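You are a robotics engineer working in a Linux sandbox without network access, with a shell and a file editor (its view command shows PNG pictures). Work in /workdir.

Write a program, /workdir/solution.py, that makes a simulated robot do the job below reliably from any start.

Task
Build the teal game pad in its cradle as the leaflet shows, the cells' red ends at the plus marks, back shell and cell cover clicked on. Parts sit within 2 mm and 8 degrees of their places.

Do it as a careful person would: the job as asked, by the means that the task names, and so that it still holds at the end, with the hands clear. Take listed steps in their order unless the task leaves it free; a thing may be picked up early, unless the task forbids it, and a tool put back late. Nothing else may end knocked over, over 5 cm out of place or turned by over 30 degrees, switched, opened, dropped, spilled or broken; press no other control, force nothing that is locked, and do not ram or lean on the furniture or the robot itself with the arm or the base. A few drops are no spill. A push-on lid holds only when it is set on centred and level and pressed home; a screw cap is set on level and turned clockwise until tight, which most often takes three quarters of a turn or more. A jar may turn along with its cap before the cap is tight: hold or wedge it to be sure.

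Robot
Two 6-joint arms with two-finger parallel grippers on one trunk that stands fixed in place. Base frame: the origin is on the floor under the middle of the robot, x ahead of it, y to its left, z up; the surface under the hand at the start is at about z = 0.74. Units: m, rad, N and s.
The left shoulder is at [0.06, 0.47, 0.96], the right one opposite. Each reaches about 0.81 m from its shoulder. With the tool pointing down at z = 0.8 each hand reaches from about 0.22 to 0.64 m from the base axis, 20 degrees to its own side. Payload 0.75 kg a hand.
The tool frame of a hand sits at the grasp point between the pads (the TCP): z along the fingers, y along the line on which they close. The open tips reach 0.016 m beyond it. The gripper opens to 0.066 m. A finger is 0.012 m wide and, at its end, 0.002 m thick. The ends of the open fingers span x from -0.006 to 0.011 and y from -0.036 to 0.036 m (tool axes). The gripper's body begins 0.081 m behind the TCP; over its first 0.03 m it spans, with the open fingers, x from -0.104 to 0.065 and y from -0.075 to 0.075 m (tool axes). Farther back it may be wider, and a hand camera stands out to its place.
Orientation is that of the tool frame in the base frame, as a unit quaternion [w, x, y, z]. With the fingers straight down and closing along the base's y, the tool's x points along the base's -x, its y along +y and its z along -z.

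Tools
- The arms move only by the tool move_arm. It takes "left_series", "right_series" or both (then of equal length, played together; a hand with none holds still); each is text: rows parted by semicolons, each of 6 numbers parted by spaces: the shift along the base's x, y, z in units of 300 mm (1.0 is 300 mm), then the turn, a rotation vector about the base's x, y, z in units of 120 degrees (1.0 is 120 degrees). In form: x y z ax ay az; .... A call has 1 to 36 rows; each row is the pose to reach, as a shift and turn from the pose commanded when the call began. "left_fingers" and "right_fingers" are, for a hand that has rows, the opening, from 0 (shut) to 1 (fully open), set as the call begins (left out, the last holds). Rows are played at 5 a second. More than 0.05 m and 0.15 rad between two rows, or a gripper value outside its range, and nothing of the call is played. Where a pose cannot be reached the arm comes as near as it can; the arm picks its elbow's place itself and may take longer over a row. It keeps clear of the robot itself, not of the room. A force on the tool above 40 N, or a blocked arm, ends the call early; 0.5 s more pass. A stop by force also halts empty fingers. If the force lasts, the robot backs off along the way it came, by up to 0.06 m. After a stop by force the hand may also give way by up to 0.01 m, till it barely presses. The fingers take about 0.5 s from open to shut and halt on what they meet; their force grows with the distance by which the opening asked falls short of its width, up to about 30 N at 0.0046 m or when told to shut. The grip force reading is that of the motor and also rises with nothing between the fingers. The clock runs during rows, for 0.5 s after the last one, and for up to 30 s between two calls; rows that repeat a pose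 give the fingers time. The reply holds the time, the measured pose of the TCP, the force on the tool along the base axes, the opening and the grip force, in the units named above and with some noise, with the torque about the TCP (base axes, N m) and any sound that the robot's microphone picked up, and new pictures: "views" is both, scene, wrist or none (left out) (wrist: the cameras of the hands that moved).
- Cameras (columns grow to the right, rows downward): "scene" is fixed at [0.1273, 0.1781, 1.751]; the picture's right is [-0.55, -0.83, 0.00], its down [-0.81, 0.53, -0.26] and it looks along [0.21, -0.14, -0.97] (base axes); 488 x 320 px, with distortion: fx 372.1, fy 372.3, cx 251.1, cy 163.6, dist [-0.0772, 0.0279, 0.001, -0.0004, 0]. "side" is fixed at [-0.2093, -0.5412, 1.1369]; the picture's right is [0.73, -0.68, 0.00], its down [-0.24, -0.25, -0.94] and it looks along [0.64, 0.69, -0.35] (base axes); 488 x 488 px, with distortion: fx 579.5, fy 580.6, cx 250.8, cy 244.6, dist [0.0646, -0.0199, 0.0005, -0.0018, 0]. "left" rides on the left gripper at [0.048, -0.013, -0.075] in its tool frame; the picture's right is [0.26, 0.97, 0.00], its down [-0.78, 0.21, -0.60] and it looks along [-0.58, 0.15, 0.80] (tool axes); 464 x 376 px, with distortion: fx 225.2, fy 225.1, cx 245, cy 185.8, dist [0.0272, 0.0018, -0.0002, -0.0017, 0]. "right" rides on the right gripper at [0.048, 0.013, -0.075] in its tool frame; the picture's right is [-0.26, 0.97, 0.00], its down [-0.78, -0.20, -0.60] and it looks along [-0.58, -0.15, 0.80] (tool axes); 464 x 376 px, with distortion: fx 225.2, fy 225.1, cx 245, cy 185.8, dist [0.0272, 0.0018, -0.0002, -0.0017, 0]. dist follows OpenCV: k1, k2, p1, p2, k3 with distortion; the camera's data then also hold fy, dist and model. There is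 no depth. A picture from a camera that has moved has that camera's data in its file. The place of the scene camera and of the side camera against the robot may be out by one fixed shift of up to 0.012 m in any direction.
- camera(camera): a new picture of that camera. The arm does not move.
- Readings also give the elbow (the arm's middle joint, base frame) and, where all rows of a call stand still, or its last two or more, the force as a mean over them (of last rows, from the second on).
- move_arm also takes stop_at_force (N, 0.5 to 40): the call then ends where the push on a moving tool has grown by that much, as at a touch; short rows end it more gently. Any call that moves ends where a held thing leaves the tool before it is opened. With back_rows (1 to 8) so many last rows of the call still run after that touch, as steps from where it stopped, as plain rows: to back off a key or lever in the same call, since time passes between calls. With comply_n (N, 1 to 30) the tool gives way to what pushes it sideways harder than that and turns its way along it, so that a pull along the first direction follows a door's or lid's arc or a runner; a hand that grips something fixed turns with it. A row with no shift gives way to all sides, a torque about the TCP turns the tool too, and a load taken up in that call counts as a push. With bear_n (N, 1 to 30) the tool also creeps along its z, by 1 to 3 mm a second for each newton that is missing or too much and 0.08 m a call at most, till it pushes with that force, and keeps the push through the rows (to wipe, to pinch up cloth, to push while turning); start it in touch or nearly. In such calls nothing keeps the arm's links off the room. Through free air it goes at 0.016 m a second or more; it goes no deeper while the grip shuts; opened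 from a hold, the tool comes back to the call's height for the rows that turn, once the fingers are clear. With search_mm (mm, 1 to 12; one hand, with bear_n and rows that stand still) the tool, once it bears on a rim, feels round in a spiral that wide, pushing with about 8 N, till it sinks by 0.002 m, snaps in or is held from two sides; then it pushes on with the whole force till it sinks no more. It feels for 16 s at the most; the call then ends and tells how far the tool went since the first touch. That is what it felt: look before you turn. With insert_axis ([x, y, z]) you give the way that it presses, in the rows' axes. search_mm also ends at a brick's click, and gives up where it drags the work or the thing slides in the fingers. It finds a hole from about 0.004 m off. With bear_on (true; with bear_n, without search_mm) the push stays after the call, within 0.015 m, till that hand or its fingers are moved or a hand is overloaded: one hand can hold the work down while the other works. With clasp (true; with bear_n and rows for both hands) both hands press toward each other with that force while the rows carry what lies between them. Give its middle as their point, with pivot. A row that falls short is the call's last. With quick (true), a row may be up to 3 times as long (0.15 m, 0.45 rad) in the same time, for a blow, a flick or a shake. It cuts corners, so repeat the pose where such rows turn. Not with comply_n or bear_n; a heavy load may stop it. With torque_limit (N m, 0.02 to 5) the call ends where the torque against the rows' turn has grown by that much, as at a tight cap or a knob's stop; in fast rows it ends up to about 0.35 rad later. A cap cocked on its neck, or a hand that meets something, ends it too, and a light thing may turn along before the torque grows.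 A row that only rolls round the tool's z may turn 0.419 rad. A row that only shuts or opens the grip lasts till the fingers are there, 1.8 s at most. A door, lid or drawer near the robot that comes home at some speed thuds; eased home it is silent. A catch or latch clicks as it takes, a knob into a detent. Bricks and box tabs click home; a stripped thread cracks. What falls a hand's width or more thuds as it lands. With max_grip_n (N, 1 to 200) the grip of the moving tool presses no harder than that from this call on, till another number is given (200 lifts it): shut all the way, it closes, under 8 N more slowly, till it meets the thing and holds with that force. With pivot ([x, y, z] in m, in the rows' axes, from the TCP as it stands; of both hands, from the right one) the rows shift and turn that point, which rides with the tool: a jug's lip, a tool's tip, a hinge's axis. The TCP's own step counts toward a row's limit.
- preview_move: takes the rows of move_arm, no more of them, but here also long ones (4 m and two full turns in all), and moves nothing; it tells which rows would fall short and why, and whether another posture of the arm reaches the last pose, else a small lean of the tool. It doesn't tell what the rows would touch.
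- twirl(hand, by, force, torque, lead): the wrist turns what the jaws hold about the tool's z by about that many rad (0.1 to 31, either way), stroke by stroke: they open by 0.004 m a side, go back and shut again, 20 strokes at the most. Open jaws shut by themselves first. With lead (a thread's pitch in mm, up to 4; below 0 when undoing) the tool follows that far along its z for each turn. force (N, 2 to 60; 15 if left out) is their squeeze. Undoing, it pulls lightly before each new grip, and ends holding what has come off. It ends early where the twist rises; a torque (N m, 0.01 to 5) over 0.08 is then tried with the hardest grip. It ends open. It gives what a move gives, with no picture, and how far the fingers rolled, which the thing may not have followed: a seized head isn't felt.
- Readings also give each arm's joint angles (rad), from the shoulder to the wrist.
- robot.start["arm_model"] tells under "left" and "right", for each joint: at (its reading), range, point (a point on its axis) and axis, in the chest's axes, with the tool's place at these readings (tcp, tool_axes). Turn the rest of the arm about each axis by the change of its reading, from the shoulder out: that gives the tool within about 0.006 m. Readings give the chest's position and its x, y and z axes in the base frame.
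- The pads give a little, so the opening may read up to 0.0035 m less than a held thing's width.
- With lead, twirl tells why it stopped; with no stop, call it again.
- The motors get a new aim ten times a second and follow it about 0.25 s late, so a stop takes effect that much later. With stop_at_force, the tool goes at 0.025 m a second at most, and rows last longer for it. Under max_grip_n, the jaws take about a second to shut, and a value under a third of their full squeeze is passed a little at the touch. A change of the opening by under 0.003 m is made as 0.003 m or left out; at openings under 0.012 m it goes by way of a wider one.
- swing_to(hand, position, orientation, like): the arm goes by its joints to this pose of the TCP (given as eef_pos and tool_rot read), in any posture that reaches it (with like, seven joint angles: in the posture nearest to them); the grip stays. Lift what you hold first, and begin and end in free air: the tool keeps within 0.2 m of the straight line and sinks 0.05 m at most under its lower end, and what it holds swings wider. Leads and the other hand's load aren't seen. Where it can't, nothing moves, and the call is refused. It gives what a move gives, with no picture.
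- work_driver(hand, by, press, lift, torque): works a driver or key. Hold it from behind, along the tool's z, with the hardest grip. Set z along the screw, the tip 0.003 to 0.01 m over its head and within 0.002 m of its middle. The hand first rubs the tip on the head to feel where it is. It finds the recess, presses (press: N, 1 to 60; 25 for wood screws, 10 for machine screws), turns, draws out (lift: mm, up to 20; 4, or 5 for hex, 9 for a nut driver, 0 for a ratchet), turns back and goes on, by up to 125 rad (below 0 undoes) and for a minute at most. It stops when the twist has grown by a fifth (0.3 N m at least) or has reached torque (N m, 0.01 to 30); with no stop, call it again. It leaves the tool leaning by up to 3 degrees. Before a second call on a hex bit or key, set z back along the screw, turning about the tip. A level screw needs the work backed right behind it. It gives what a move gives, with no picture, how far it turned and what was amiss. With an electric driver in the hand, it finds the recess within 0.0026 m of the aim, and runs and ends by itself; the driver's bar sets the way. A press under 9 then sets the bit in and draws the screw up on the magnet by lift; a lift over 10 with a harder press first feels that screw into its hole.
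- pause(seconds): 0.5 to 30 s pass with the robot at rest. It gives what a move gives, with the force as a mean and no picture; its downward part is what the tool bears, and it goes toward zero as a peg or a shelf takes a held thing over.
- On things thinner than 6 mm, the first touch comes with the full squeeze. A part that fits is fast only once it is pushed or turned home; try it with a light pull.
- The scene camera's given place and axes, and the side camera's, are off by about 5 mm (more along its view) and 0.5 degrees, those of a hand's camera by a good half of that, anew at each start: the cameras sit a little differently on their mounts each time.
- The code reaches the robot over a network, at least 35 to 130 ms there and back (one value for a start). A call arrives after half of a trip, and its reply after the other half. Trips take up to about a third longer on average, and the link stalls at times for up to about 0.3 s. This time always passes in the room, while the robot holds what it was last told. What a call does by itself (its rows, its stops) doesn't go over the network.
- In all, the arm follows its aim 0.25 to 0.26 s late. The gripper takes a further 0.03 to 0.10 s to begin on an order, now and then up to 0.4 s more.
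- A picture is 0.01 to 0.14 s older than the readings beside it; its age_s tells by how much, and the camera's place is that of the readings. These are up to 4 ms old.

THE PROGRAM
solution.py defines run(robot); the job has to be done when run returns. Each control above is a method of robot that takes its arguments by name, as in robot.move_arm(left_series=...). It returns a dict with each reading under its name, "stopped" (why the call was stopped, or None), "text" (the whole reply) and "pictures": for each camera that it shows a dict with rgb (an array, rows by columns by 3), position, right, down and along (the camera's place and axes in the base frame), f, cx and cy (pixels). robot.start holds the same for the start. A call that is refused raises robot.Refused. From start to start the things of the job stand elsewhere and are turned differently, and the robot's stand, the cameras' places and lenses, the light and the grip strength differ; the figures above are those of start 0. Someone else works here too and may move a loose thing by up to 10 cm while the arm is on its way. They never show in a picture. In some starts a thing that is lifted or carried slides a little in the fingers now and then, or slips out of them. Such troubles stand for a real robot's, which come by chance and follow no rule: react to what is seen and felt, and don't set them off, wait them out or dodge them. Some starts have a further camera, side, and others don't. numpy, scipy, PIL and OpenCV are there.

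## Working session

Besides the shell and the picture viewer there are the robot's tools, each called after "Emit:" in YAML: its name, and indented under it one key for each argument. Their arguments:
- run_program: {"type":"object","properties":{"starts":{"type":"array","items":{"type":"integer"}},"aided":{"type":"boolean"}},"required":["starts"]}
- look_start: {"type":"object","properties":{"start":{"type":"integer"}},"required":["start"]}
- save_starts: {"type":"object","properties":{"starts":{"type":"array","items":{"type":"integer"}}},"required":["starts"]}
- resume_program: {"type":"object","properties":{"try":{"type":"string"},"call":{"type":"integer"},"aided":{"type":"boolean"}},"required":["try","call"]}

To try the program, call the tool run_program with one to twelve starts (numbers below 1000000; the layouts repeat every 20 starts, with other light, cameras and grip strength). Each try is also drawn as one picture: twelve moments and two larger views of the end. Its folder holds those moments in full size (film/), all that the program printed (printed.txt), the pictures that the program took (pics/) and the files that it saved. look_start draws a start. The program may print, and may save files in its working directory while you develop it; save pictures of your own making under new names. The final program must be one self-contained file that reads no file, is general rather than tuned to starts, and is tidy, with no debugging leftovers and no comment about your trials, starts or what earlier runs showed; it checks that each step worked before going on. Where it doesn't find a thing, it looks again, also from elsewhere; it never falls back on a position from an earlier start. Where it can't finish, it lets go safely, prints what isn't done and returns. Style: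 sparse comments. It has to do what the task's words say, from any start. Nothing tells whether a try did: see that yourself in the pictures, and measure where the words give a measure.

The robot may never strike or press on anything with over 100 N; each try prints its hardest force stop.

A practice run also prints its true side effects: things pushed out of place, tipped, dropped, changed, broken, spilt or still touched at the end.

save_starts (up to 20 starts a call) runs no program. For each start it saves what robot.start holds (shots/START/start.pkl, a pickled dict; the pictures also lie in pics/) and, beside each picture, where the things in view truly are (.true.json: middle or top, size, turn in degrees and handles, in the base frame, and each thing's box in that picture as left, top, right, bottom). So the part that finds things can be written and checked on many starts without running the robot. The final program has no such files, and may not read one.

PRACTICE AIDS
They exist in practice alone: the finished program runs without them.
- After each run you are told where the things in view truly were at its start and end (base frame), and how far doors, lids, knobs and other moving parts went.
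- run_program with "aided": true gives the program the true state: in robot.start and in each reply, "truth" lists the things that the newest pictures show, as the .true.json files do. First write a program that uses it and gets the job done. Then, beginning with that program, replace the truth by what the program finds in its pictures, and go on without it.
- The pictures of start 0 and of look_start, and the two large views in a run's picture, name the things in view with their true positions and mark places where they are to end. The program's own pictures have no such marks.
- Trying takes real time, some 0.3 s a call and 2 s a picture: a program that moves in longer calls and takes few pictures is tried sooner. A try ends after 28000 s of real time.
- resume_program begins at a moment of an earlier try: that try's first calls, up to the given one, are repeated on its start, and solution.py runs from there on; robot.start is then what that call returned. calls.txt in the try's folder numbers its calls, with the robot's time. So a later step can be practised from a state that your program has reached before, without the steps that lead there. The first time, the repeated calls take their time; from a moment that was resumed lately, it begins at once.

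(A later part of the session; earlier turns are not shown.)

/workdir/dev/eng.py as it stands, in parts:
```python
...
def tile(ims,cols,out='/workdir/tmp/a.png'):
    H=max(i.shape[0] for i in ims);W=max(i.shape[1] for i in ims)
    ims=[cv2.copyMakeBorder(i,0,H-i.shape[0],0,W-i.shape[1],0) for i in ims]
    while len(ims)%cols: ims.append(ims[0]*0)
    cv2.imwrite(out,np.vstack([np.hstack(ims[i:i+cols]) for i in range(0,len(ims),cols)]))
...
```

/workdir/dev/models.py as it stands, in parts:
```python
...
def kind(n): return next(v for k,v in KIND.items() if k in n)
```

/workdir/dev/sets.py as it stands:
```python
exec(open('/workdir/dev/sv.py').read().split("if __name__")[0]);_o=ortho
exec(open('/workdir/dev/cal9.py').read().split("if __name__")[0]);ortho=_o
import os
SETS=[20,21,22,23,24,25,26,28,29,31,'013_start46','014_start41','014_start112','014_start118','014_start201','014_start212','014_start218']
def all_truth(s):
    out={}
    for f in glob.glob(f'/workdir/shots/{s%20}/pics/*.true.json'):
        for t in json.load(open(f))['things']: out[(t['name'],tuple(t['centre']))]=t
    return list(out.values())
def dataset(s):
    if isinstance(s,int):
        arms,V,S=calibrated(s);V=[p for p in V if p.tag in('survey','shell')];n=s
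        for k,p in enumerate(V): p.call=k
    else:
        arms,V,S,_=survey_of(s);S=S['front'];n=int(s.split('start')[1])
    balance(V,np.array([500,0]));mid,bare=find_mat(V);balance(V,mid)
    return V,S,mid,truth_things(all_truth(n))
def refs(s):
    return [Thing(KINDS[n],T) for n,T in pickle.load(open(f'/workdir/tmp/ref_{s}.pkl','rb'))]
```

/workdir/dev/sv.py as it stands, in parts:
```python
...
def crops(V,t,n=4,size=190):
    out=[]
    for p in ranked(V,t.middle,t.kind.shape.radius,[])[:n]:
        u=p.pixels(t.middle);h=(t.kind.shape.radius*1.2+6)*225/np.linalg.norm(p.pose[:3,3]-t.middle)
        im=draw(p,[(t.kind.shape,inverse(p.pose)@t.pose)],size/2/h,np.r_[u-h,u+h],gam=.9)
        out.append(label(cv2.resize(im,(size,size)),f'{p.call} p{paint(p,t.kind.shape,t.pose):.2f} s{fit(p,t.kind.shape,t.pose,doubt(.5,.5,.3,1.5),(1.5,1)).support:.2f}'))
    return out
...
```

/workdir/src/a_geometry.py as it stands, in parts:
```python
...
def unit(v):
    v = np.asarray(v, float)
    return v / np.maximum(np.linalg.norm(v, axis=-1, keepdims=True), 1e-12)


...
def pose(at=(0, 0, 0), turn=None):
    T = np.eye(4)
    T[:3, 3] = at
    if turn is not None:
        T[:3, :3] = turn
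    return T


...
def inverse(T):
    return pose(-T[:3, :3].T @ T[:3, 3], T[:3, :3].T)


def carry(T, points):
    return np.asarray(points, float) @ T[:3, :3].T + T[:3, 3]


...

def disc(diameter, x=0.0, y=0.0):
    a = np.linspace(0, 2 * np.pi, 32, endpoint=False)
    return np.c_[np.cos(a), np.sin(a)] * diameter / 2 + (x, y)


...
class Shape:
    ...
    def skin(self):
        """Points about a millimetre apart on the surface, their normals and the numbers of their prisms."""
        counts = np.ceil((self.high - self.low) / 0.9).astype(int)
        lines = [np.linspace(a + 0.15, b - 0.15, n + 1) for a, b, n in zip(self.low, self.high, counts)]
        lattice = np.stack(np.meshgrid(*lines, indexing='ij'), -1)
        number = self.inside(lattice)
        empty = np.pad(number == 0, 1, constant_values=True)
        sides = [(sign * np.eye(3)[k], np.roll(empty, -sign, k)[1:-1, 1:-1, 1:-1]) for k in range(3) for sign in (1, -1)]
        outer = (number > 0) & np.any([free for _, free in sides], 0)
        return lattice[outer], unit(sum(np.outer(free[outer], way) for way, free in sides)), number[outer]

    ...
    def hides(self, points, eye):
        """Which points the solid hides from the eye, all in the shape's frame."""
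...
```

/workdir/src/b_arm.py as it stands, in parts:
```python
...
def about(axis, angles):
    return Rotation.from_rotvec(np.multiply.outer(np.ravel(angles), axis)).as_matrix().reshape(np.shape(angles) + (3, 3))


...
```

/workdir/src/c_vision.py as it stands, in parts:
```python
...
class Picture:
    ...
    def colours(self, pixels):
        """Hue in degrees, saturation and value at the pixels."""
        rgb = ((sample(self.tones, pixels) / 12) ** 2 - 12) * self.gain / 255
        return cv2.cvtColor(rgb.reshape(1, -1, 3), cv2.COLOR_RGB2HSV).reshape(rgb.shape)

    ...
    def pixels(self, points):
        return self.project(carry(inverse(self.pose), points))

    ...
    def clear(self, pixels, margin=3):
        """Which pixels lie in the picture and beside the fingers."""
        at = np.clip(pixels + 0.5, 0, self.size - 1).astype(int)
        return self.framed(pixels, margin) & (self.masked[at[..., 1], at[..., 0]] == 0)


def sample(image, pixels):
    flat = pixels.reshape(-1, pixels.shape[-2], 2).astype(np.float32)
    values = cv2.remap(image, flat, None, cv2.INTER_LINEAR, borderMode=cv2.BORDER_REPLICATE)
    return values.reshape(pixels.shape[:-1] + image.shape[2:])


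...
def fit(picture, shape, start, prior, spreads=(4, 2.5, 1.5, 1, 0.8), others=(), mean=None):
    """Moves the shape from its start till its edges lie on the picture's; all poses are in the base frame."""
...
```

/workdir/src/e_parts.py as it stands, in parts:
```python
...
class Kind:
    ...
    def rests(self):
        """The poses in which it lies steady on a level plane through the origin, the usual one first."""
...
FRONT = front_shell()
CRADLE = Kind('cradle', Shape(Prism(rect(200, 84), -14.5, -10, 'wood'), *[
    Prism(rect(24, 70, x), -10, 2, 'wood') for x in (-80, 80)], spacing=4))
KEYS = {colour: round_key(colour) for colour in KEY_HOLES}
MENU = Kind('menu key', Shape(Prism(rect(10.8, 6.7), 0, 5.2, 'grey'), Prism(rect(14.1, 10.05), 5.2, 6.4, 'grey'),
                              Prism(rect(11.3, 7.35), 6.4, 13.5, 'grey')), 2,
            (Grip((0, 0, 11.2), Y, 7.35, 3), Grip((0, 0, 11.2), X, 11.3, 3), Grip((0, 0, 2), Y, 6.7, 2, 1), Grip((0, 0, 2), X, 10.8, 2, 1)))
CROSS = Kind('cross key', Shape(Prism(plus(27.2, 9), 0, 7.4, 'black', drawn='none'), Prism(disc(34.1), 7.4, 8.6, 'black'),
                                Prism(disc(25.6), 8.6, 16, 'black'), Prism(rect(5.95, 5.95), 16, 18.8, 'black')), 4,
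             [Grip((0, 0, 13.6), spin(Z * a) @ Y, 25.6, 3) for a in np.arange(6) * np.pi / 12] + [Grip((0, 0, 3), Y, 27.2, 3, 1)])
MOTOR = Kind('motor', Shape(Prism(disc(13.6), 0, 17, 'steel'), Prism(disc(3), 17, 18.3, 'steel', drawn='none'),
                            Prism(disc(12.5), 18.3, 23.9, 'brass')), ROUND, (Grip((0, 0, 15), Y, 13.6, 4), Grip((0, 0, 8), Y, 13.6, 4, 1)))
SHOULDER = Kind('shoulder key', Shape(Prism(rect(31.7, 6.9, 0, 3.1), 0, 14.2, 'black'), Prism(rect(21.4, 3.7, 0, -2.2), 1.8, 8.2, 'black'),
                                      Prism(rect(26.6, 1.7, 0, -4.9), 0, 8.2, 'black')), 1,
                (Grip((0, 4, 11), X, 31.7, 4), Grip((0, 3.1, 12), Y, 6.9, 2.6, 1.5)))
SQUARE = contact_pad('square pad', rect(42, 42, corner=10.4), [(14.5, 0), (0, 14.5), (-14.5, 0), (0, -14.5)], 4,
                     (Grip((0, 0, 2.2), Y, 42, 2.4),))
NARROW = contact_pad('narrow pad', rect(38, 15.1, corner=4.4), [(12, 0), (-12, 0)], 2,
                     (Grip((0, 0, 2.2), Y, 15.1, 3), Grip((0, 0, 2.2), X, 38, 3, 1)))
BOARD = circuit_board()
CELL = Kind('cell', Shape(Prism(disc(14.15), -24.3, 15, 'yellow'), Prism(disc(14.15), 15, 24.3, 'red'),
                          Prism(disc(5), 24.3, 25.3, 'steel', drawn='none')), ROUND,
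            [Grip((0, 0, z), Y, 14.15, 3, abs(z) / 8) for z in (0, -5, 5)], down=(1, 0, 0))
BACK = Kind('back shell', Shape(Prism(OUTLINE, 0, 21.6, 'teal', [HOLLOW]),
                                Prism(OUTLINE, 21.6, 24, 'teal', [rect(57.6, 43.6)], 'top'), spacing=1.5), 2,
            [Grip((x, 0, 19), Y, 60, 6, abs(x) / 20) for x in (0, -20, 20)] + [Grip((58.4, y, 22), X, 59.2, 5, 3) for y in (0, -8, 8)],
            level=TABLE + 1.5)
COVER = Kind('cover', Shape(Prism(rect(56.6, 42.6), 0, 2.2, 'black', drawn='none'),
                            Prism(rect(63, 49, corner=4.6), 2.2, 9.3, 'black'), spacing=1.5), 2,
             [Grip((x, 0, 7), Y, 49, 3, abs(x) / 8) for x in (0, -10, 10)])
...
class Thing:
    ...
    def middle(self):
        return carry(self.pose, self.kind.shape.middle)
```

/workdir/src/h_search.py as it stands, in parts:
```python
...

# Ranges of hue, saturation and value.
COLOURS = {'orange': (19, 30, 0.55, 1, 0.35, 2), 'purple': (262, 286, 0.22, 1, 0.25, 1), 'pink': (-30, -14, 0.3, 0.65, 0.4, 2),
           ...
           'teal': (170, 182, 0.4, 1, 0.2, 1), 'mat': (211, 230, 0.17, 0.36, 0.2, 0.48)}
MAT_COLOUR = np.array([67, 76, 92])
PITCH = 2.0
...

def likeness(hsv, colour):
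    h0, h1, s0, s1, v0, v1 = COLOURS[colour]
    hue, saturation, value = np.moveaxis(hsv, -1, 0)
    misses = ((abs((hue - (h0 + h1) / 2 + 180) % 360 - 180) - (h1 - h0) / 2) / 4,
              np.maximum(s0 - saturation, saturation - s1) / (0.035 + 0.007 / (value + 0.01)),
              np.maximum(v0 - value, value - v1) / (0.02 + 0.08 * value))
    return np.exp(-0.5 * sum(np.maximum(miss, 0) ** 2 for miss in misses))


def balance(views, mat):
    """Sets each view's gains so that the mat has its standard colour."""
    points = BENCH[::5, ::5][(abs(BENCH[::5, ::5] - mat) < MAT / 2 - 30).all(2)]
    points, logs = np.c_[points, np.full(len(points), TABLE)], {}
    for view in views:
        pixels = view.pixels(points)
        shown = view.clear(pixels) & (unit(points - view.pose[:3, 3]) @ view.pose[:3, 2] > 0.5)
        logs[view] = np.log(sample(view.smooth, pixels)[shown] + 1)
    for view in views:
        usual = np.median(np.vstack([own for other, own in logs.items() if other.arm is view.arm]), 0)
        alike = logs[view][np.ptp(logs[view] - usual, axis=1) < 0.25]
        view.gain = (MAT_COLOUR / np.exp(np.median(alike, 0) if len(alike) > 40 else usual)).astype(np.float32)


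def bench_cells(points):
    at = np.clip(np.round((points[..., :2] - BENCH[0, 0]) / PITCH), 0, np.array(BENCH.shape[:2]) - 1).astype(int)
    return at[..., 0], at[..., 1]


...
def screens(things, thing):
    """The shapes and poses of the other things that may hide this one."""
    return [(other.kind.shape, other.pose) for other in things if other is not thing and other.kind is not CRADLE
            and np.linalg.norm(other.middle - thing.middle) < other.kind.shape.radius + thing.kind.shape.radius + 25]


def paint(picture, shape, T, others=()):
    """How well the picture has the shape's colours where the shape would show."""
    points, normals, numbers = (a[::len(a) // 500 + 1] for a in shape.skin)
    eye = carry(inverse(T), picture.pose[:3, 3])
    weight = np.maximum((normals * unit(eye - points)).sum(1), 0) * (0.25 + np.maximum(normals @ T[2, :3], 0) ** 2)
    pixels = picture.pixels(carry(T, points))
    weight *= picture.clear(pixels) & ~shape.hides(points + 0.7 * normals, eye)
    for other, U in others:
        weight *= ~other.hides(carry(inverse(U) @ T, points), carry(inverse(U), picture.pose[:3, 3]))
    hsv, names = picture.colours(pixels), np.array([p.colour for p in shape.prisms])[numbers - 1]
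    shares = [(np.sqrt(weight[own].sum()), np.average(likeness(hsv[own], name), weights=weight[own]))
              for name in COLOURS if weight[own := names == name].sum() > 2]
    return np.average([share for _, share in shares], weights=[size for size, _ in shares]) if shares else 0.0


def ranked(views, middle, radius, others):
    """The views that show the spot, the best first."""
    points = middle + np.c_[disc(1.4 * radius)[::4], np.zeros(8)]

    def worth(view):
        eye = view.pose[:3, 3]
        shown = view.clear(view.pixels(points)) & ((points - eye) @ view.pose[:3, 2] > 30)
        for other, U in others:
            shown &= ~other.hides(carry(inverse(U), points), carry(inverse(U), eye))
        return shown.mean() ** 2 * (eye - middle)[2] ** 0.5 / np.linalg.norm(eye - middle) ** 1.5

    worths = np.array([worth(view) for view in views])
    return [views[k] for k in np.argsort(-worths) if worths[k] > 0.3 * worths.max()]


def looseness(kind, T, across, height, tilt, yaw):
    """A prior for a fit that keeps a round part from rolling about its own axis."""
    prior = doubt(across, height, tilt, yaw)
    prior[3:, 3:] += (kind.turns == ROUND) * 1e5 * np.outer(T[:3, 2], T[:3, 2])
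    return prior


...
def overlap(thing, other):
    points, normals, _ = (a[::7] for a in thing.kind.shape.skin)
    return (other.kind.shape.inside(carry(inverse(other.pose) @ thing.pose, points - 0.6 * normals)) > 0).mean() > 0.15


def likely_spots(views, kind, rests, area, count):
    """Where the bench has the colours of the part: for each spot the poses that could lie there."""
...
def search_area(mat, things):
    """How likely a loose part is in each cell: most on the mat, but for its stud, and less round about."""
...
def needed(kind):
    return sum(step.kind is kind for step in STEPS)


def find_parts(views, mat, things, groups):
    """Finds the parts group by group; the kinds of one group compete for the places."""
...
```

```bash
cd /workdir; python - <<'E'
s=open('src/h_search.py').read()
a=s.index('# Ranges of hue');b=s.index('MAT_COLOUR')
s=s[:a]+'''# Ranges of hue, chroma and value; glare leaves the first two as they are.
COLOURS = {'orange': (18, 27, 80, 255, 120, 999), 'purple': (268, 278, 42, 120, 80, 230), 'pink': (-26, -16, 60, 135, 125, 999),
           'white': (28, 48, 12, 26, 160, 999), 'grey': (0, 45, 3, 11, 132, 200), 'black': (0, 360, 0, 5, 0, 80),
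           'brass': (38, 50, 65, 255, 75, 999), 'yellow': (45, 54, 70, 255, 90, 999), 'red': (-8, 10, 55, 255, 65, 999),
           'green': (118, 146, 22, 62, 45, 140), 'holder': (32, 46, 17, 30, 125, 215), 'pad': (30, 70, 5, 17, 140, 205),
           'teal': (172, 180, 32, 100, 60, 165), 'mat': (212, 228, 17, 31, 55, 120)}
'''+s[b:]
a=s.index('def likeness');b=s.index('def balance')
s=s[:a]+'''def likeness(colours, name):
    h0, h1, c0, c1, v0, v1 = COLOURS[name]
    hue, chroma, value = np.moveaxis(colours, -1, 0)
    off_hue = np.radians(abs((hue - (h0 + h1) / 2 + 180) % 360 - 180) - (h1 - h0) / 2)
    misses = (off_hue * chroma / (3 + 0.015 * chroma), np.maximum(c0 - chroma, chroma - c1) / (3 + 0.08 * chroma),
              np.maximum(v0 - value, value - v1) / (5 + 0.07 * value))
    return np.exp(-0.5 * sum(np.maximum(miss, 0) ** 2 for miss in misses))


'''+s[b:]
s=s.replace("hsv, names = picture.colours(pixels)","colours, names = picture.colours(pixels)").replace("likeness(hsv[own], name)","likeness(colours[own], name)")
open('src/h_search.py','w').write(s)
s=open('src/c_vision.py').read()
s=s.replace('''        """Hue in degrees, saturation and value at the pixels."""
        rgb = ((sample(self.tones, pixels) / 12) ** 2 - 12) * self.gain / 255
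        return cv2.cvtColor(rgb.reshape(1, -1, 3), cv2.COLOR_RGB2HSV).reshape(rgb.shape)''','''        """Hue in degrees, chroma and value at the pixels."""
        rgb = ((sample(self.tones, pixels) / 12) ** 2 - 12) * self.gain
        colours = cv2.cvtColor(rgb.reshape(1, -1, 3), cv2.COLOR_RGB2HSV).reshape(rgb.shape)
        colours[..., 1] *= colours[..., 2]
        return colours''')
open('src/c_vision.py','w').write(s)
s=open('src/a_geometry.py').read()
s=s.replace('''def disc(diameter, x=0.0, y=0.0):
    a = np.linspace(0, 2 * np.pi, 32, endpoint=False)''','''def disc(diameter, x=0.0, y=0.0):
    a = np.linspace(0, 2 * np.pi, max(32, 4 * round(0.7 * diameter)), endpoint=False)''')
open('src/a_geometry.py','w').write(s)
s=open('src/h_search.py').read()
s=s.replace("np.c_[disc(1.4 * radius)[::4], np.zeros(8)]","0.7 * radius * about(Z, np.arange(8) * np.pi / 4)[..., 0]")
open('src/h_search.py','w').write(s)
E
cat > dev/det.py <<'E'
exec(open('/workdir/dev/sets.py').read())
LOG=[]
def trace(*a):
    if a[0]=='found': LOG.append(a[1:])
GROUPS=[[BACK], [BOARD, SQUARE, COVER], [NARROW, CELL, CROSS], [SHOULDER, MOTOR, MENU, *KEYS.values()]]
def detect(s,thr=.48):
    V,S,mid,_=dataset(s);truth=refs(s);t0=time.time();things=[Thing(FRONT,S),Thing(CRADLE,S)]
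    LOG.clear();F=find_parts(V,mid,things,GROUPS)
    print('start',s,round(time.time()-t0),'s',flush=True)
    for k in sum(GROUPS,[]):
        r=[f for f in F if f.thing.kind is k];tr=[t for t in truth if t.kind is k]
        missed=any(min([np.linalg.norm(o.middle-f.thing.middle) for f in r]+[99])>10 for o in tr)
        l=[l for l in LOG if l[0]==k.name][0]
        if missed or len(r)<needed(k) or min(f.score for f in r)<thr or any('*' not in x and float(x[:4])>.42 for x in l[1:]): print('   ',*l,'MISSED '+str([t.middle.round() for t in tr]) if missed else '')
    return V,things+[f.thing for f in F]
if __name__=='__main__':
    for s in eval(sys.argv[1]): detect(s)
E
cat > det.sh <<'E'
cd /workdir; export OMP_NUM_THREADS=1; (python dev/det.py "SETS[0::2]" > tmp/m0.txt 2>&1 &  python dev/det.py "SETS[1::2]" > tmp/m1.txt 2>&1; wait); cat tmp/m0.txt tmp/m1.txt
E
time bash det.sh
```

```text
start 20 16 s
    back shell 0.46*@[536 108 753] 
    square pad 0.57*@[474 406 755] 0.34*@[460 341 755] 
    cover 0.86*@[301 378 743] 0.44@[177  47 742] 0.37@[677  51 748] 
    narrow pad 0.35*@[449 290 755] 0.27@[631  97 757] 
    cross key 0.47*@[ 311 -259  748] 
    menu key 0.36@[446 -36 748] 
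start 22 18 s
    back shell 0.41*@[593   9 754] 
    board 0.63*@[594 269 750] 0.56@[592 269 753] 
    square pad 0.38*@[460 239 755] 0.35*@[466 305 755] 
    narrow pad 0.31*@[454 187 754] 
    menu key 0.30@[ 326 -284  746] 
    white key 0.32*@[ 329 -283  748] 
start 24 16 s
    back shell 0.31*@[578  -2 754] 
    menu key 0.43*@[ 628 -153  746] 0.26*@[ 416 -252  747] 
    purple key 0.48*@[ 554 -279  747] 
    white key 
start 26 18 s
    back shell 0.42*@[496 -34 754] 
    square pad 0.57*@[364 205 755] 0.39*@[362 270 756] 
    menu key 0.34@[ 376 -143  746] 0.30*@[569 271 747] 0.26*@[570 241 747] 0.26@[584 270 748] 
start 29 17 s
    square pad 0.61*@[424 290 756] 0.36*@[431 356 756] 
    narrow pad 0.44*@[419 239 755] 
    menu key 0.29@[351  54 747] 
start 013_start46 21 s
    back shell 0.42*@[495 -35 756] 
    square pad 0.37*@[362 203 756] 0.30*@[362 269 757] 
    menu key 0.34@[ 374 -143  748] 
start 014_start112 19 s
    back shell 0.45*@[636 -13 755] 
    square pad 0.37*@[472 277 755] 0.33*@[476 211 755] 
    narrow pad 0.42*@[479 160 756] 
    menu key 0.28@[388 -98 746] 
    purple key 0.45*@[ 493 -318  748] 
start 014_start201 21 s
    back shell 0.36*@[592  -6 755] 
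    square pad 0.46*@[539 262 754] 0.32*@[527 197 755] 
    menu key 0.28*@[ 335 -107  748] 
start 014_start218 20 s
    back shell 0.44*@[596 -12 755] 
    narrow pad 0.38*@[498 141 756] 
    shoulder key 0.69*@[ 486 -137  746] 
    menu key 0.47*@[ 481 -267  749] 0.30*@[ 643 -284  749] 
    white key 0.30*@[ 666 -125  748] 
start 21 20 s
    back shell 0.34*@[590  -8 753] 
    narrow pad 0.38*@[515 142 755] 0.27@[ 664 -481  757] 
    menu key 0.46@[ 602 -200  746] 
    orange key 
start 23 16 s
    back shell 0.48*@[608 -83 754] 
    square pad 0.47*@[477 214 755] 0.36*@[492 150 755] 
    narrow pad 0.43*@[504  99 755] 0.31@[ 634 -515  755] 0.30@[ 678 -532  758] 
    shoulder key 0.69*@[ 567 -212  747] 0.45*@[ 303 -304  747] 0.29@[ 473 -519  747] 0.28@[628 297 750] 
    menu key 0.36@[ 452 -427  747] 
start 25 19 s
    back shell 0.42*@[ 569 -104  753] 
    menu key 0.37*@[ 595 -320  749] 0.30@[ 659 -298  748] 0.26*@[ 550 -230  749] 
start 28 16 s
    back shell 0.40*@[558 -65 754] 
    square pad 0.42*@[407 222 754] 0.40*@[405 156 754] 
    narrow pad 0.33*@[408 223 758] 0.31@[403 103 754] 
    cross key 0.35*@[ 697 -259  748] 
    menu key 0.35*@[393 107 751] 0.26*@[418 105 750] 
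start 31 18 s
    back shell 0.48*@[546 -17 754] 
    square pad 0.56*@[430 318 755] 0.40*@[428 252 755] 
    cover 0.33*@[182  72 743] 0.33@[ 669 -171  746] 0.27@[311 284 744] 
    narrow pad 0.48*@[426 200 754] 0.33@[ 612 -228  753] 0.33@[ 616 -174  758] 
    shoulder key 0.59*@[ 463 -137  746] 
    menu key 0.45*@[ 500 -268  747] 
    white key 
start 014_start41 23 s
    back shell 0.35*@[591  -8 754] 
    square pad 0.42*@[539 259 754] 
    narrow pad 0.39*@[516 143 755] 0.27@[524 182 756] 
    menu key 0.46@[ 603 -200  748] 
start 014_start118 22 s
    narrow pad 0.37*@[498 141 756] 0.28@[665 -79 756] 
    shoulder key 0.65*@[ 486 -137  745] 
    menu key 0.43*@[ 481 -267  749] 0.27*@[ 642 -285  749] 
    white key 0.29*@[ 666 -125  748] 
start 014_start212 21 s
    back shell 0.39*@[635 -17 754] 
    square pad 0.55*@[472 274 756] 0.47*@[476 209 756] 
    narrow pad 0.48*@[479 157 755] 
    menu key 0.27@[ 387 -100  746] 
real	2m51.425s
user	5m28.291s
sys	0m0.671s
```

```bash
cd /workdir; cat > dev/sp.py <<'E'
exec(open('/workdir/dev/sets.py').read())
import collections
R=collections.defaultdict(list)
for s in eval(sys.argv[1]):
    V,S,mid,_=dataset(s);T=refs(s)+[Thing(FRONT,S)]
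    for t in T[:-1]:
        oth=screens(T,t)
        for p in ranked(V,t.middle,t.kind.shape.radius,oth)[:4]:
            seen=fit(p,t.kind.shape,t.pose,looseness(t.kind,t.pose,.5,.5,.3,1.5),(1.5,1),oth)
            R[t.kind.name].append((seen.support,paint(p,t.kind.shape,seen.pose,oth)))
for k,v in R.items(): print(f'{k:14}','support',np.percentile(np.array(v)[:,0],[10,50,90]),'paint',np.percentile(np.array(v)[:,1],[10,50,90]))
E
python dev/sp.py "SETS[::3]"
```

```text
orange key     support [0.72 0.78 0.82] paint [0.74 0.87 0.97]
purple key     support [0.52 0.61 0.68] paint [0.51 0.77 0.91]
white key      support [0.69 0.76 0.82] paint [0.24 0.81 0.92]
pink key       support [0.65 0.72 0.77] paint [0.75 0.92 0.98]
cross key      support [0.53 0.62 0.67] paint [0.93 0.98 1.  ]
menu key       support [0.54 0.65 0.77] paint [0.   0.01 0.17]
shoulder key   support [0.51 0.63 0.76] paint [0.81 0.95 0.99]
motor          support [0.56 0.68 0.78] paint [0.49 0.86 0.99]
square pad     support [0.71 0.8  0.85] paint [0.   0.27 0.61]
narrow pad     support [0.63 0.8  0.85] paint [0.02 0.21 0.73]
board          support [0.57 0.68 0.73] paint [0.72 0.82 0.86]
cell           support [0.68 0.81 0.9 ] paint [0.82 0.88 0.93]
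back shell     support [0.67 0.77 0.84] paint [0.21 0.3  0.41]
cover          support [0.47 0.72 0.86] paint [0.83 0.98 1.  ]
```

```bash
cd /workdir; cat > dev/t46.py <<'E'
exec(open('/workdir/dev/sets.py').read())
V,S,mid,_=dataset(20);T=refs(20)
for t in T:
    if t.kind in (MENU,SQUARE,BACK):
        for p in ranked(V,t.middle,t.kind.shape.radius,[])[:2]:
            pts=t.kind.shape.skin[0];pts=pts[pts[:,2]>pts[:,2].max()-.1];uv=p.pixels(carry(t.pose,pts))
            c=p.colours(uv);print(t.kind.name,np.percentile(c,[20,50,80],axis=0).T.round().tolist(),np.median(sample(p.smooth,uv)*p.gain,0),p.gain)
E
python dev/t46.py
```

```text
(no output)
```

```bash
cd /workdir; python - <<'E'
s=open('dev/sets.py').read()
s=s.replace('''exec(open('/workdir/dev/cal9.py').read().split("if __name__")[0])''','''exec(open('/workdir/dev/cal9.py').read().split("if __name__")[0].split('\\n',1)[1])''')
open('dev/sets.py','w').write(s)
E
python dev/t46.py
```

```text
menu key [[7.0, 13.0, 340.0], [3.0, 4.0, 5.0], [170.0, 183.0, 185.0]] [182.91 179.72 178.96] [1.19 1.17 1.15]
menu key [[10.0, 326.0, 351.0], [4.0, 5.0, 6.0], [104.0, 119.0, 121.0]] [118.81 113.89 114.48] [1.22 1.22 1.22]
menu key [[31.0, 36.0, 42.0], [4.0, 6.0, 7.0], [131.0, 150.0, 157.0]] [149.92 147.89 145.27] [1.25 1.23 1.19]
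menu key [[46.0, 56.0, 212.0], [3.0, 6.0, 8.0], [123.0, 141.0, 154.0]] [141.1  141.53 138.43] [1.29 1.28 1.24]
square pad [[39.0, 42.0, 47.0], [13.0, 19.0, 27.0], [162.0, 181.0, 203.0]] [181.01 176.52 164.28] [1.12 1.15 1.13]
square pad [[39.0, 43.0, 46.0], [14.0, 20.0, 25.0], [175.0, 194.0, 218.0]] [193.58 189.4  177.03] [0.98 1.01 0.99]
square pad [[41.0, 47.0, 49.0], [9.0, 11.0, 15.0], [144.0, 155.0, 161.0]] [155.21 152.55 143.87] [1.12 1.15 1.13]
square pad [[41.0, 49.0, 55.0], [6.0, 7.0, 10.0], [173.0, 189.0, 192.0]] [189.3  187.8  181.03] [1.08 1.12 1.11]
back shell [[177.0, 178.0, 178.0], [59.0, 65.0, 68.0], [102.0, 109.0, 115.0]] [ 44.93 108.63 106.15] [1.13 1.15 1.14]
back shell [[177.0, 178.0, 179.0], [26.0, 73.0, 84.0], [36.0, 121.0, 136.0]] [ 47.15 120.31 117.9 ] [1.19 1.17 1.15]
```

```bash
cd /workdir; cat >> dev/t46.py <<'E'
            print('   ',likeness(c,t.kind.shape.prisms[0].colour).mean(),paint(p,t.kind.shape,t.pose),COLOURS[t.kind.shape.prisms[0].colour])
E
python dev/t46.py; grep -n "def likeness" -A10 src/h_search.py
```

```text
menu key [[7.0, 13.0, 340.0], [3.0, 4.0, 5.0], [170.0, 183.0, 185.0]] [182.91 179.72 178.96] [1.19 1.17 1.15]
    0.9233352 0.10677352071359532 (0, 45, 3, 11, 132, 200)
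menu key [[10.0, 326.0, 351.0], [4.0, 5.0, 6.0], [104.0, 119.0, 121.0]] [118.81 113.89 114.48] [1.22 1.22 1.22]
    0.41584042 0.0036279387093300676 (0, 45, 3, 11, 132, 200)
menu key [[31.0, 36.0, 42.0], [4.0, 6.0, 7.0], [131.0, 150.0, 157.0]] [149.92 147.89 145.27] [1.25 1.23 1.19]
    0.78196496 0.12965844456880615 (0, 45, 3, 11, 132, 200)
menu key [[46.0, 56.0, 212.0], [3.0, 6.0, 8.0], [123.0, 141.0, 154.0]] [141.1  141.53 138.43] [1.29 1.28 1.24]
    0.6247783 0.24499770898663353 (0, 45, 3, 11, 132, 200)
square pad [[39.0, 42.0, 47.0], [13.0, 19.0, 27.0], [162.0, 181.0, 203.0]] [181.01 176.52 164.28] [1.12 1.15 1.13]
    0.5742623 0.5483067076646332 (30, 70, 5, 17, 140, 205)
square pad [[39.0, 43.0, 46.0], [14.0, 20.0, 25.0], [175.0, 194.0, 218.0]] [193.58 189.4  177.03] [0.98 1.01 0.99]
    0.6183546 0.5823804610360701 (30, 70, 5, 17, 140, 205)
square pad [[41.0, 47.0, 49.0], [9.0, 11.0, 15.0], [144.0, 155.0, 161.0]] [155.21 152.55 143.87] [1.12 1.15 1.13]
    0.8312584 0.0 (30, 70, 5, 17, 140, 205)
square pad [[41.0, 49.0, 55.0], [6.0, 7.0, 10.0], [173.0, 189.0, 192.0]] [189.3  187.8  181.03] [1.08 1.12 1.11]
    0.89274865 0.08028044998708943 (30, 70, 5, 17, 140, 205)
back shell [[177.0, 178.0, 178.0], [59.0, 65.0, 68.0], [102.0, 109.0, 115.0]] [ 44.93 108.63 106.15] [1.13 1.15 1.14]
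    0.9733313 0.3562523104275567 (172, 180, 32, 100, 60, 165)
back shell [[177.0, 178.0, 179.0], [26.0, 73.0, 84.0], [36.0, 121.0, 136.0]] [ 47.15 120.31 117.9 ] [1.19 1.17 1.15]
    0.7747135 0.2871044036959384 (172, 180, 32, 100, 60, 165)
16:def likeness(colours, name):
17-    h0, h1, c0, c1, v0, v1 = COLOURS[name]
18-    hue, chroma, value = np.moveaxis(colours, -1, 0)
19-    off_hue = np.radians(abs((hue - (h0 + h1) / 2 + 180) % 360 - 180) - (h1 - h0) / 2)
20-    misses = (off_hue * chroma / (3 + 0.015 * chroma), np.maximum(c0 - chroma, chroma - c1) / (3 + 0.08 * chroma),
21-              np.maximum(v0 - value, value - v1) / (5 + 0.07 * value))
22-    return np.exp(-0.5 * sum(np.maximum(miss, 0) ** 2 for miss in misses))
23-
24-
25-def balance(views, mat):
26-    """Sets each view's gains so that the mat has its standard colour."""
```

```bash
cd /workdir; cat > dev/t46.py <<'E'
exec(open('/workdir/dev/sets.py').read())
V,S,mid,_=dataset(20);T=refs(20)
t=[t for t in T if t.kind is MENU][0];picture=ranked(V,t.middle,t.kind.shape.radius,[])[0];shape=t.kind.shape;T=t.pose
points, normals, numbers = (a[::len(a) // 500 + 1] for a in shape.skin)
eye = carry(inverse(T), picture.pose[:3, 3]);print(eye,len(points))
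weight = np.maximum((normals * unit(eye - points)).sum(1), 0) * (0.25 + np.maximum(normals @ T[2, :3], 0) ** 2)
pixels = picture.pixels(carry(T, points));h=shape.hides(points + 0.7 * normals, eye)
c=picture.colours(pixels)
for z in np.unique(points[:,2]): 
    k=points[:,2]==z;print(round(z,1),k.sum(),weight[k].sum().round(1),h[k].mean().round(2),np.median(c[k],0),likeness(c[k],'grey').mean().round(2))
E
python dev/t46.py; grep -n "def paint" -A14 src/h_search.py
```

```text
[ 51.36  -7.17 167.02] 461
0.2 117 0.0 0.92 [233.42   3.54 148.63] 0.67
1.9 40 0.6 1.0 [259.8    3.35 144.24] 0.65
3.7 40 0.6 1.0 [ 16.58   3.23 147.15] 0.77
5.4 104 0.0 0.57 [237.62   4.29 120.4 ] 0.41
7.2 40 0.6 0.5 [ 16.22   3.37 151.58] 0.69
9.0 40 0.6 0.5 [131.42   3.48 153.95] 0.72
10.7 40 0.7 0.5 [ 17.61   3.43 159.56] 0.74
12.5 40 0.7 0.22 [283.35   3.09 160.54] 0.75
86:def paint(picture, shape, T, others=()):
87-    """How well the picture has the shape's colours where the shape would show."""
88-    points, normals, numbers = (a[::len(a) // 500 + 1] for a in shape.skin)
89-    eye = carry(inverse(T), picture.pose[:3, 3])
90-    weight = np.maximum((normals * unit(eye - points)).sum(1), 0) * (0.25 + np.maximum(normals @ T[2, :3], 0) ** 2)
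91-    pixels = picture.pixels(carry(T, points))
92-    weight *= picture.clear(pixels) & ~shape.hides(points + 0.7 * normals, eye)
93-    for other, U in others:
94-        weight *= ~other.hides(carry(inverse(U) @ T, points), carry(inverse(U), picture.pose[:3, 3]))
95-    colours, names = picture.colours(pixels), np.array([p.colour for p in shape.prisms])[numbers - 1]
96-    shares = [(np.sqrt(weight[own].sum()), np.average(likeness(colours[own], name), weights=weight[own]))
97-              for name in COLOURS if weight[own := names == name].sum() > 2]
98-    return np.average([share for _, share in shares], weights=[size for size, _ in shares]) if shares else 0.0
99-
100-
```

```bash
cd /workdir; python - <<'E'
s=open('src/a_geometry.py').read()
s=s.replace('''        """Points about a millimetre apart on the surface, their normals and the numbers of their prisms."""''','''        """Points about a millimetre apart on the surface, in mixed order, their normals and the numbers of their prisms."""''')
s=s.replace('''        return lattice[outer], unit(sum(np.outer(free[outer], way) for way, free in sides)), number[outer]''','''        order = np.random.default_rng(0).permutation(outer.sum())
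        return lattice[outer][order], unit(sum(np.outer(free[outer], way) for way, free in sides))[order], number[outer][order]''')
open('src/a_geometry.py','w').write(s)
s=open('src/h_search.py').read()
s=s.replace("(a[::len(a) // 500 + 1] for a in shape.skin)","(a[:600] for a in shape.skin)").replace("(a[::7] for a in thing.kind.shape.skin)","(a[:600] for a in thing.kind.shape.skin)")
s=s.replace("'grey': (0, 45, 3, 11, 132, 200)","'grey': (-20, 50, 2, 11, 120, 200)").replace("'pad': (30, 70, 5, 17, 140, 205)","'pad': (30, 70, 5, 20, 135, 215)")
open('src/h_search.py','w').write(s)
E
python dev/sp.py "SETS[::3]"; time bash det.sh
```

```text
orange key     support [0.72 0.78 0.82] paint [0.75 0.88 0.98]
purple key     support [0.52 0.61 0.68] paint [0.53 0.8  0.92]
white key      support [0.69 0.76 0.82] paint [0.28 0.83 0.92]
pink key       support [0.65 0.72 0.77] paint [0.78 0.92 0.99]
cross key      support [0.53 0.62 0.67] paint [0.95 0.99 1.  ]
menu key       support [0.54 0.65 0.77] paint [0.28 0.51 0.65]
shoulder key   support [0.51 0.63 0.76] paint [0.82 0.96 0.99]
motor          support [0.56 0.68 0.78] paint [0.47 0.91 0.99]
square pad     support [0.71 0.8  0.85] paint [0.7  0.78 0.89]
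narrow pad     support [0.63 0.8  0.85] paint [0.71 0.77 0.86]
board          support [0.57 0.68 0.73] paint [0.73 0.83 0.89]
cell           support [0.68 0.81 0.9 ] paint [0.77 0.84 0.91]
back shell     support [0.67 0.77 0.84] paint [0.88 0.92 0.97]
cover          support [0.47 0.72 0.86] paint [0.84 0.99 1.  ]
start 20 23 s
    cover 0.87*@[301 378 743] 0.44@[177  47 742] 0.38@[677  51 748] 
    cross key 0.47*@[ 311 -259  748] 
    menu key 0.58*@[339  89 745] 0.41*@[543 -57 747] 0.34@[446 -36 748] 
start 22 25 s
    menu key 0.41*@[ 520 -289  747] 0.32@[ 326 -284  746] 0.30*@[297 -41 746] 
    white key 0.35*@[ 329 -283  748] 
start 24 23 s
    menu key 0.59*@[343 -55 745] 0.54*@[ 417 -250  746] 0.46@[ 629 -154  745] 
    white key MISSED [array([ 627., -153.,  746.])]
start 26 24 s
    menu key 0.46*@[ 231 -323  746] 0.43*@[ 229 -240  746] 0.33@[570 271 747] 0.32@[ 376 -143  746] 
start 29 22 s
    menu key 0.55*@[421 -96 745] 0.43*@[ 560 -111  746] 0.27@[350  54 746] 
start 013_start46 29 s
    menu key 0.37@[ 374 -143  748] MISSED [array([ 228., -241.,  746.]), array([ 230., -323.,  746.])]
start 014_start112 28 s
    purple key 0.46*@[ 493 -318  748] 
start 014_start201 30 s
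    menu key 0.64*@[ 335 -105  747] MISSED [array([ 335., -105.,  747.]), array([288., -26., 747.])]
start 014_start218 30 s
    shoulder key 0.69*@[ 486 -137  746] MISSED [array([ 422., -410.,  746.]), array([ 486., -137.,  746.])]
    menu key 0.53*@[ 643 -284  749] 0.47*@[ 481 -267  749] 0.43@[ 520 -321  748] 0.32@[665 287 746] MISSED [array([ 520., -320.,  749.]), array([ 643., -284.,  749.])]
    white key 0.31*@[ 666 -125  748] MISSED [array([ 481., -267.,  748.])]
start 21 26 s
    menu key 0.58*@[ 333 -108  746] 0.48@[ 602 -200  746] 0.28*@[287 -28 747] 
    orange key MISSED [array([ 291., -373.,  746.])]
start 23 21 s
    shoulder key 0.69*@[ 567 -212  747] 0.45*@[ 303 -304  747] 0.30@[ 473 -519  747] 0.27@[628 297 750] 
    menu key 0.52*@[ 374 -144  746] 0.45*@[ 505 -217  747] 
start 25 28 s
    menu key 0.50*@[ 552 -230  745] 0.43*@[ 592 -319  746] 0.30@[ 660 -298  748] 
start 28 21 s
    cross key 0.36*@[ 697 -259  748] 
start 31 22 s
    cover 0.33*@[ 669 -171  746] 0.33@[182  72 743] 0.28@[311 284 744] 
    shoulder key 0.60*@[ 463 -137  746] MISSED [array([ 304., -335.,  747.]), array([ 463., -137.,  746.])]
    menu key 0.55*@[ 501 -270  747] 0.43*@[ 498 -230  746] MISSED [array([ 498., -230.,  746.]), array([ 262., -118.,  746.])]
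    white key MISSED [array([ 500., -269.,  747.])]
start 014_start41 32 s
    menu key 0.60*@[ 334 -107  747] 0.44@[ 603 -200  748] MISSED [array([ 334., -107.,  747.]), array([287., -28., 747.])]
start 014_start118 34 s
    shoulder key 0.65*@[ 486 -137  745] MISSED [array([ 421., -410.,  746.]), array([ 486., -137.,  745.])]
    menu key 0.54*@[ 642 -285  749] 0.45*@[ 519 -321  748] 0.43@[ 481 -267  749] 
    white key 0.29*@[ 666 -125  748] MISSED [array([ 481., -267.,  748.])]
start 014_start212 31 s
    menu key 0.55*@[ 428 -126  747] 0.42*@[342 -75 748] 0.32@[ 387 -100  746] 
real	3m59.923s
user	7m20.010s
sys	0m1.426s
```

```bash
cd /workdir
cat > dev/crops.py <<'E'
exec(open('/workdir/dev/sets.py').read())
ims=[]
for s,name,xy in eval(sys.argv[1]):
    V,S,mid,_=dataset(s);T=refs(s)
    t=min((t for t in T if name in t.kind.name),key=lambda t:np.linalg.norm(t.middle[:2]-xy))
    c=crops(V,t,4,180);ims+=c+[c[0]*0]*(4-len(c))
tile(ims,8)
E
python dev/crops.py "[(24,'white',(627,-153)),('013_start46','menu',(228,-241)),('014_start201','menu',(288,-26)),('014_start218','shoulder',(422,-410)),('014_start218','white',(481,-267)),(21,'orange',(291,-373)),(31,'shoulder',(304,-335)),(31,'cover',(311,284)),(28,'cross',(697,-259)),(22,'menu',(297,-41))]"
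```

```text
(no output)
```

View /workdir/tmp/a.png

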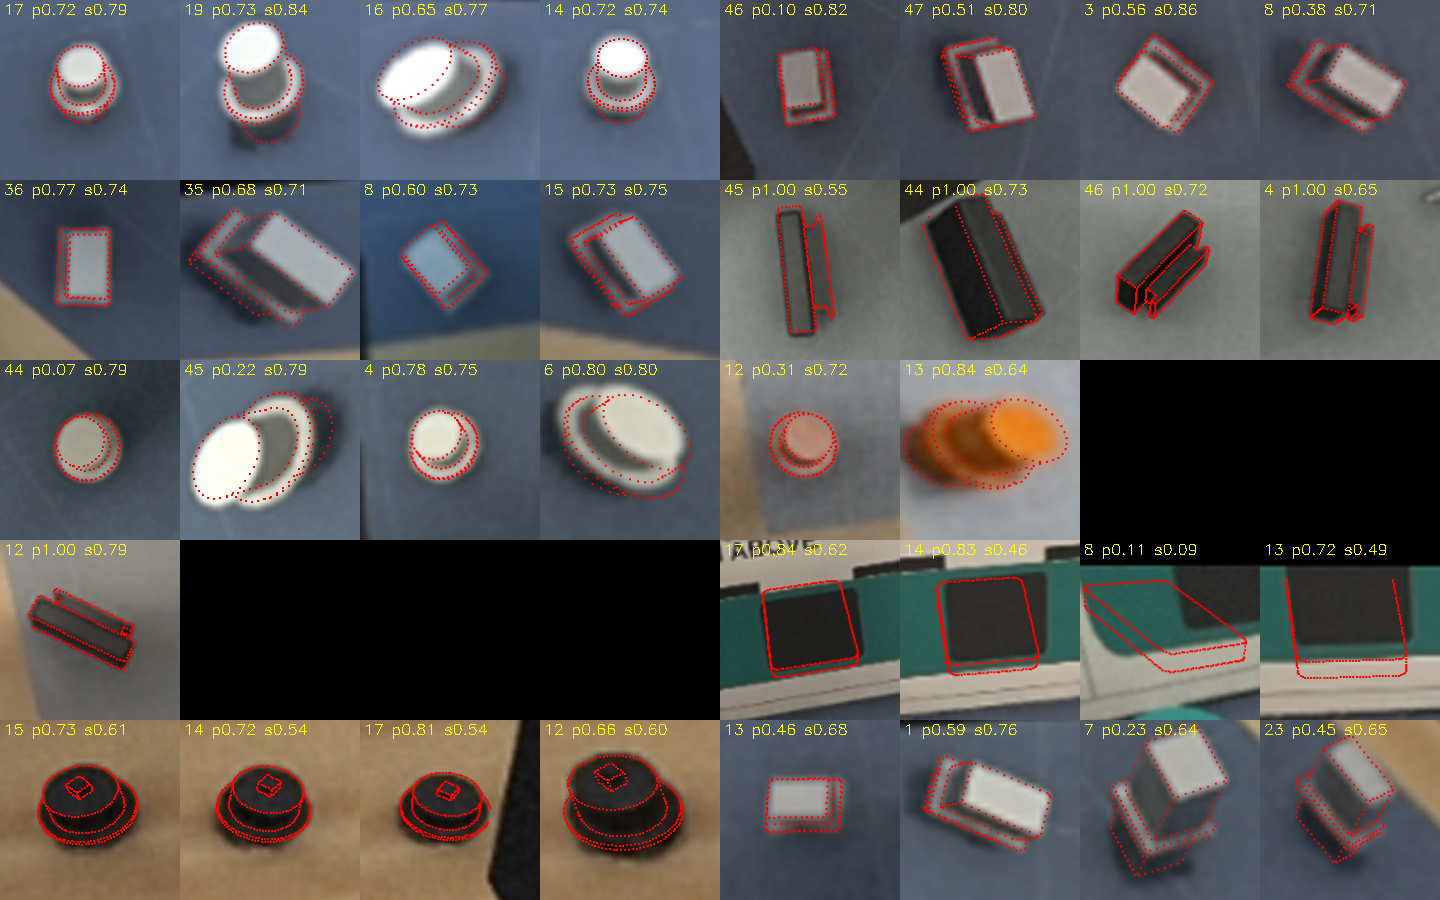

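```bash
cd /workdir; cat > dev/rank.py <<'E'
exec(open('/workdir/dev/sets.py').read())
import collections
R=collections.defaultdict(list);_p=peaks;RESP=[]
def peaks(r,c,a): RESP.append(r);return _p(r,c,a)
for s in eval(sys.argv[1]):
    V,S,mid,_=dataset(s);T=refs(s);things=[Thing(FRONT,S),Thing(CRADLE,S)]
    for k in eval(sys.argv[2]):
        known=things+[t for t in T if t.kind.shape.radius>max(20,k.shape.radius)]
        sp=likely_spots(V,k,k.rests[:1],search_area(mid,known),60);r=RESP[-1]
        for t in T:
            if t.kind is k:
                d=[np.linalg.norm((carry(g[0],k.shape.middle)-t.middle)[:2]) for g in sp];j=[i for i,x in enumerate(d) if x<5+k.shape.radius/8]
                a,b=bench_cells(t.middle);R[k.name].append((j[0] if j else 99,r[a-2:a+3,b-2:b+3].max(),s))
for k,v in R.items(): print(k,'ranks',sorted(x[0] for x in v)[::-1][:8],'resp',np.percentile([x[1] for x in v],[0,20,50]),[(x[2],x[0],round(float(x[1]),2)) for x in v if x[0]>7])
E
cat > rank.sh <<'E'
cd /workdir; export OMP_NUM_THREADS=1; (python dev/rank.py "SETS" "[MENU,SHOULDER,COVER]" > tmp/m0.txt 2>&1 &  python dev/rank.py "SETS" "[KEYS['white'],KEYS['orange'],CROSS,MOTOR]" > tmp/m1.txt 2>&1; wait); cat tmp/m0.txt tmp/m1.txt
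E
time bash rank.sh
```

```text
menu key ranks [38, 27, 10, 6, 5, 4, 3, 3] resp [0.25 0.44 0.49] [(22, 10, 0.37), (31, 38, 0.34), ('013_start46', 27, 0.25)]
shoulder key ranks [99, 99, 99, 17, 2, 2, 1, 1] resp [0.13 0.69 0.72] [(20, 99, 0.76), (31, 99, 0.4), ('014_start118', 17, 0.29), ('014_start218', 99, 0.13)]
cover ranks [4, 0, 0, 0, 0, 0, 0, 0] resp [0.47 0.82 0.84] []
white key ranks [56, 42, 14, 12, 8, 7, 7, 3] resp [0.15 0.34 0.4 ] [(24, 12, 0.33), (25, 8, 0.36), (31, 14, 0.38), ('014_start118', 42, 0.18), ('014_start218', 56, 0.15)]
orange key ranks [19, 2, 1, 0, 0, 0, 0, 0] resp [0.12 0.41 0.51] [(21, 19, 0.12)]
cross key ranks [2, 0, 0, 0, 0, 0, 0, 0] resp [0.49 0.7  0.76] []
motor ranks [3, 3, 3, 2, 1, 1, 1, 1] resp [0.3  0.65 0.75] []
real	0m58.176s
user	1m17.715s
sys	0m1.540s
```

```bash
cd /workdir; python - <<'E'
s=open('src/h_search.py').read()
a=s.index('COLOURS = ');b=s.index('MAT_COLOUR')
s=s[:a]+'''COLOURS = {'orange': (17, 27, 75, 255, 150, 999), 'purple': (268, 278, 42, 120, 100, 200), 'pink': (-26, -16, 60, 135, 150, 999),
           'white': (20, 70, 3, 26, 195, 999), 'grey': (-20, 50, 0, 13, 150, 185), 'black': (0, 360, 0, 5, 0, 52),
           'brass': (38, 50, 65, 255, 95, 999), 'yellow': (45, 54, 70, 255, 110, 999), 'red': (-8, 10, 55, 255, 80, 999),
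           'green': (118, 146, 22, 62, 55, 115), 'holder': (32, 46, 15, 30, 150, 200), 'pad': (25, 70, 3, 20, 165, 205),
           'teal': (172, 180, 32, 100, 75, 145), 'mat': (212, 228, 17, 31, 70, 105)}
'''+s[b:]
s=s.replace("(5 + 0.07 * value))","(10 + 0.2 * value))")
open('src/h_search.py','w').write(s)
E
bash rank.sh; python dev/sp.py "SETS[::3]"
```

```text
menu key ranks [34, 28, 16, 15, 7, 4, 4, 4] resp [0.25 0.41 0.46] [(22, 15, 0.35), (31, 34, 0.31), ('013_start46', 28, 0.25), ('014_start218', 16, 0.35)]
shoulder key ranks [99, 15, 8, 5, 2, 2, 1, 1] resp [0.29 0.64 0.69] [(20, 99, 0.75), (31, 8, 0.44), ('014_start218', 15, 0.29)]
cover ranks [3, 0, 0, 0, 0, 0, 0, 0] resp [0.47 0.64 0.73] []
white key ranks [33, 16, 15, 2, 1, 1, 1, 1] resp [0.21 0.37 0.44] [(25, 16, 0.34), ('014_start118', 15, 0.25), ('014_start218', 33, 0.21)]
orange key ranks [11, 4, 2, 1, 0, 0, 0, 0] resp [0.2  0.43 0.53] [(21, 11, 0.2)]
cross key ranks [3, 1, 0, 0, 0, 0, 0, 0] resp [0.49 0.65 0.7 ] []
motor ranks [4, 4, 3, 2, 1, 1, 1, 1] resp [0.26 0.65 0.74] []
orange key     support [0.72 0.78 0.82] paint [0.74 0.88 0.96]
purple key     support [0.52 0.61 0.68] paint [0.49 0.79 0.91]
white key      support [0.69 0.76 0.82] paint [0.32 0.85 0.95]
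pink key       support [0.65 0.72 0.77] paint [0.76 0.91 0.99]
cross key      support [0.53 0.62 0.67] paint [0.93 0.97 0.99]
menu key       support [0.54 0.65 0.77] paint [0.25 0.49 0.65]
shoulder key   support [0.51 0.63 0.76] paint [0.74 0.93 0.99]
motor          support [0.56 0.68 0.78] paint [0.45 0.91 0.99]
square pad     support [0.71 0.8  0.85] paint [0.65 0.77 0.86]
narrow pad     support [0.63 0.8  0.85] paint [0.69 0.74 0.83]
board          support [0.57 0.68 0.73] paint [0.7  0.81 0.88]
cell           support [0.68 0.81 0.9 ] paint [0.77 0.83 0.91]
back shell     support [0.67 0.77 0.84] paint [0.88 0.92 0.96]
cover          support [0.47 0.72 0.86] paint [0.74 0.97 0.99]
```

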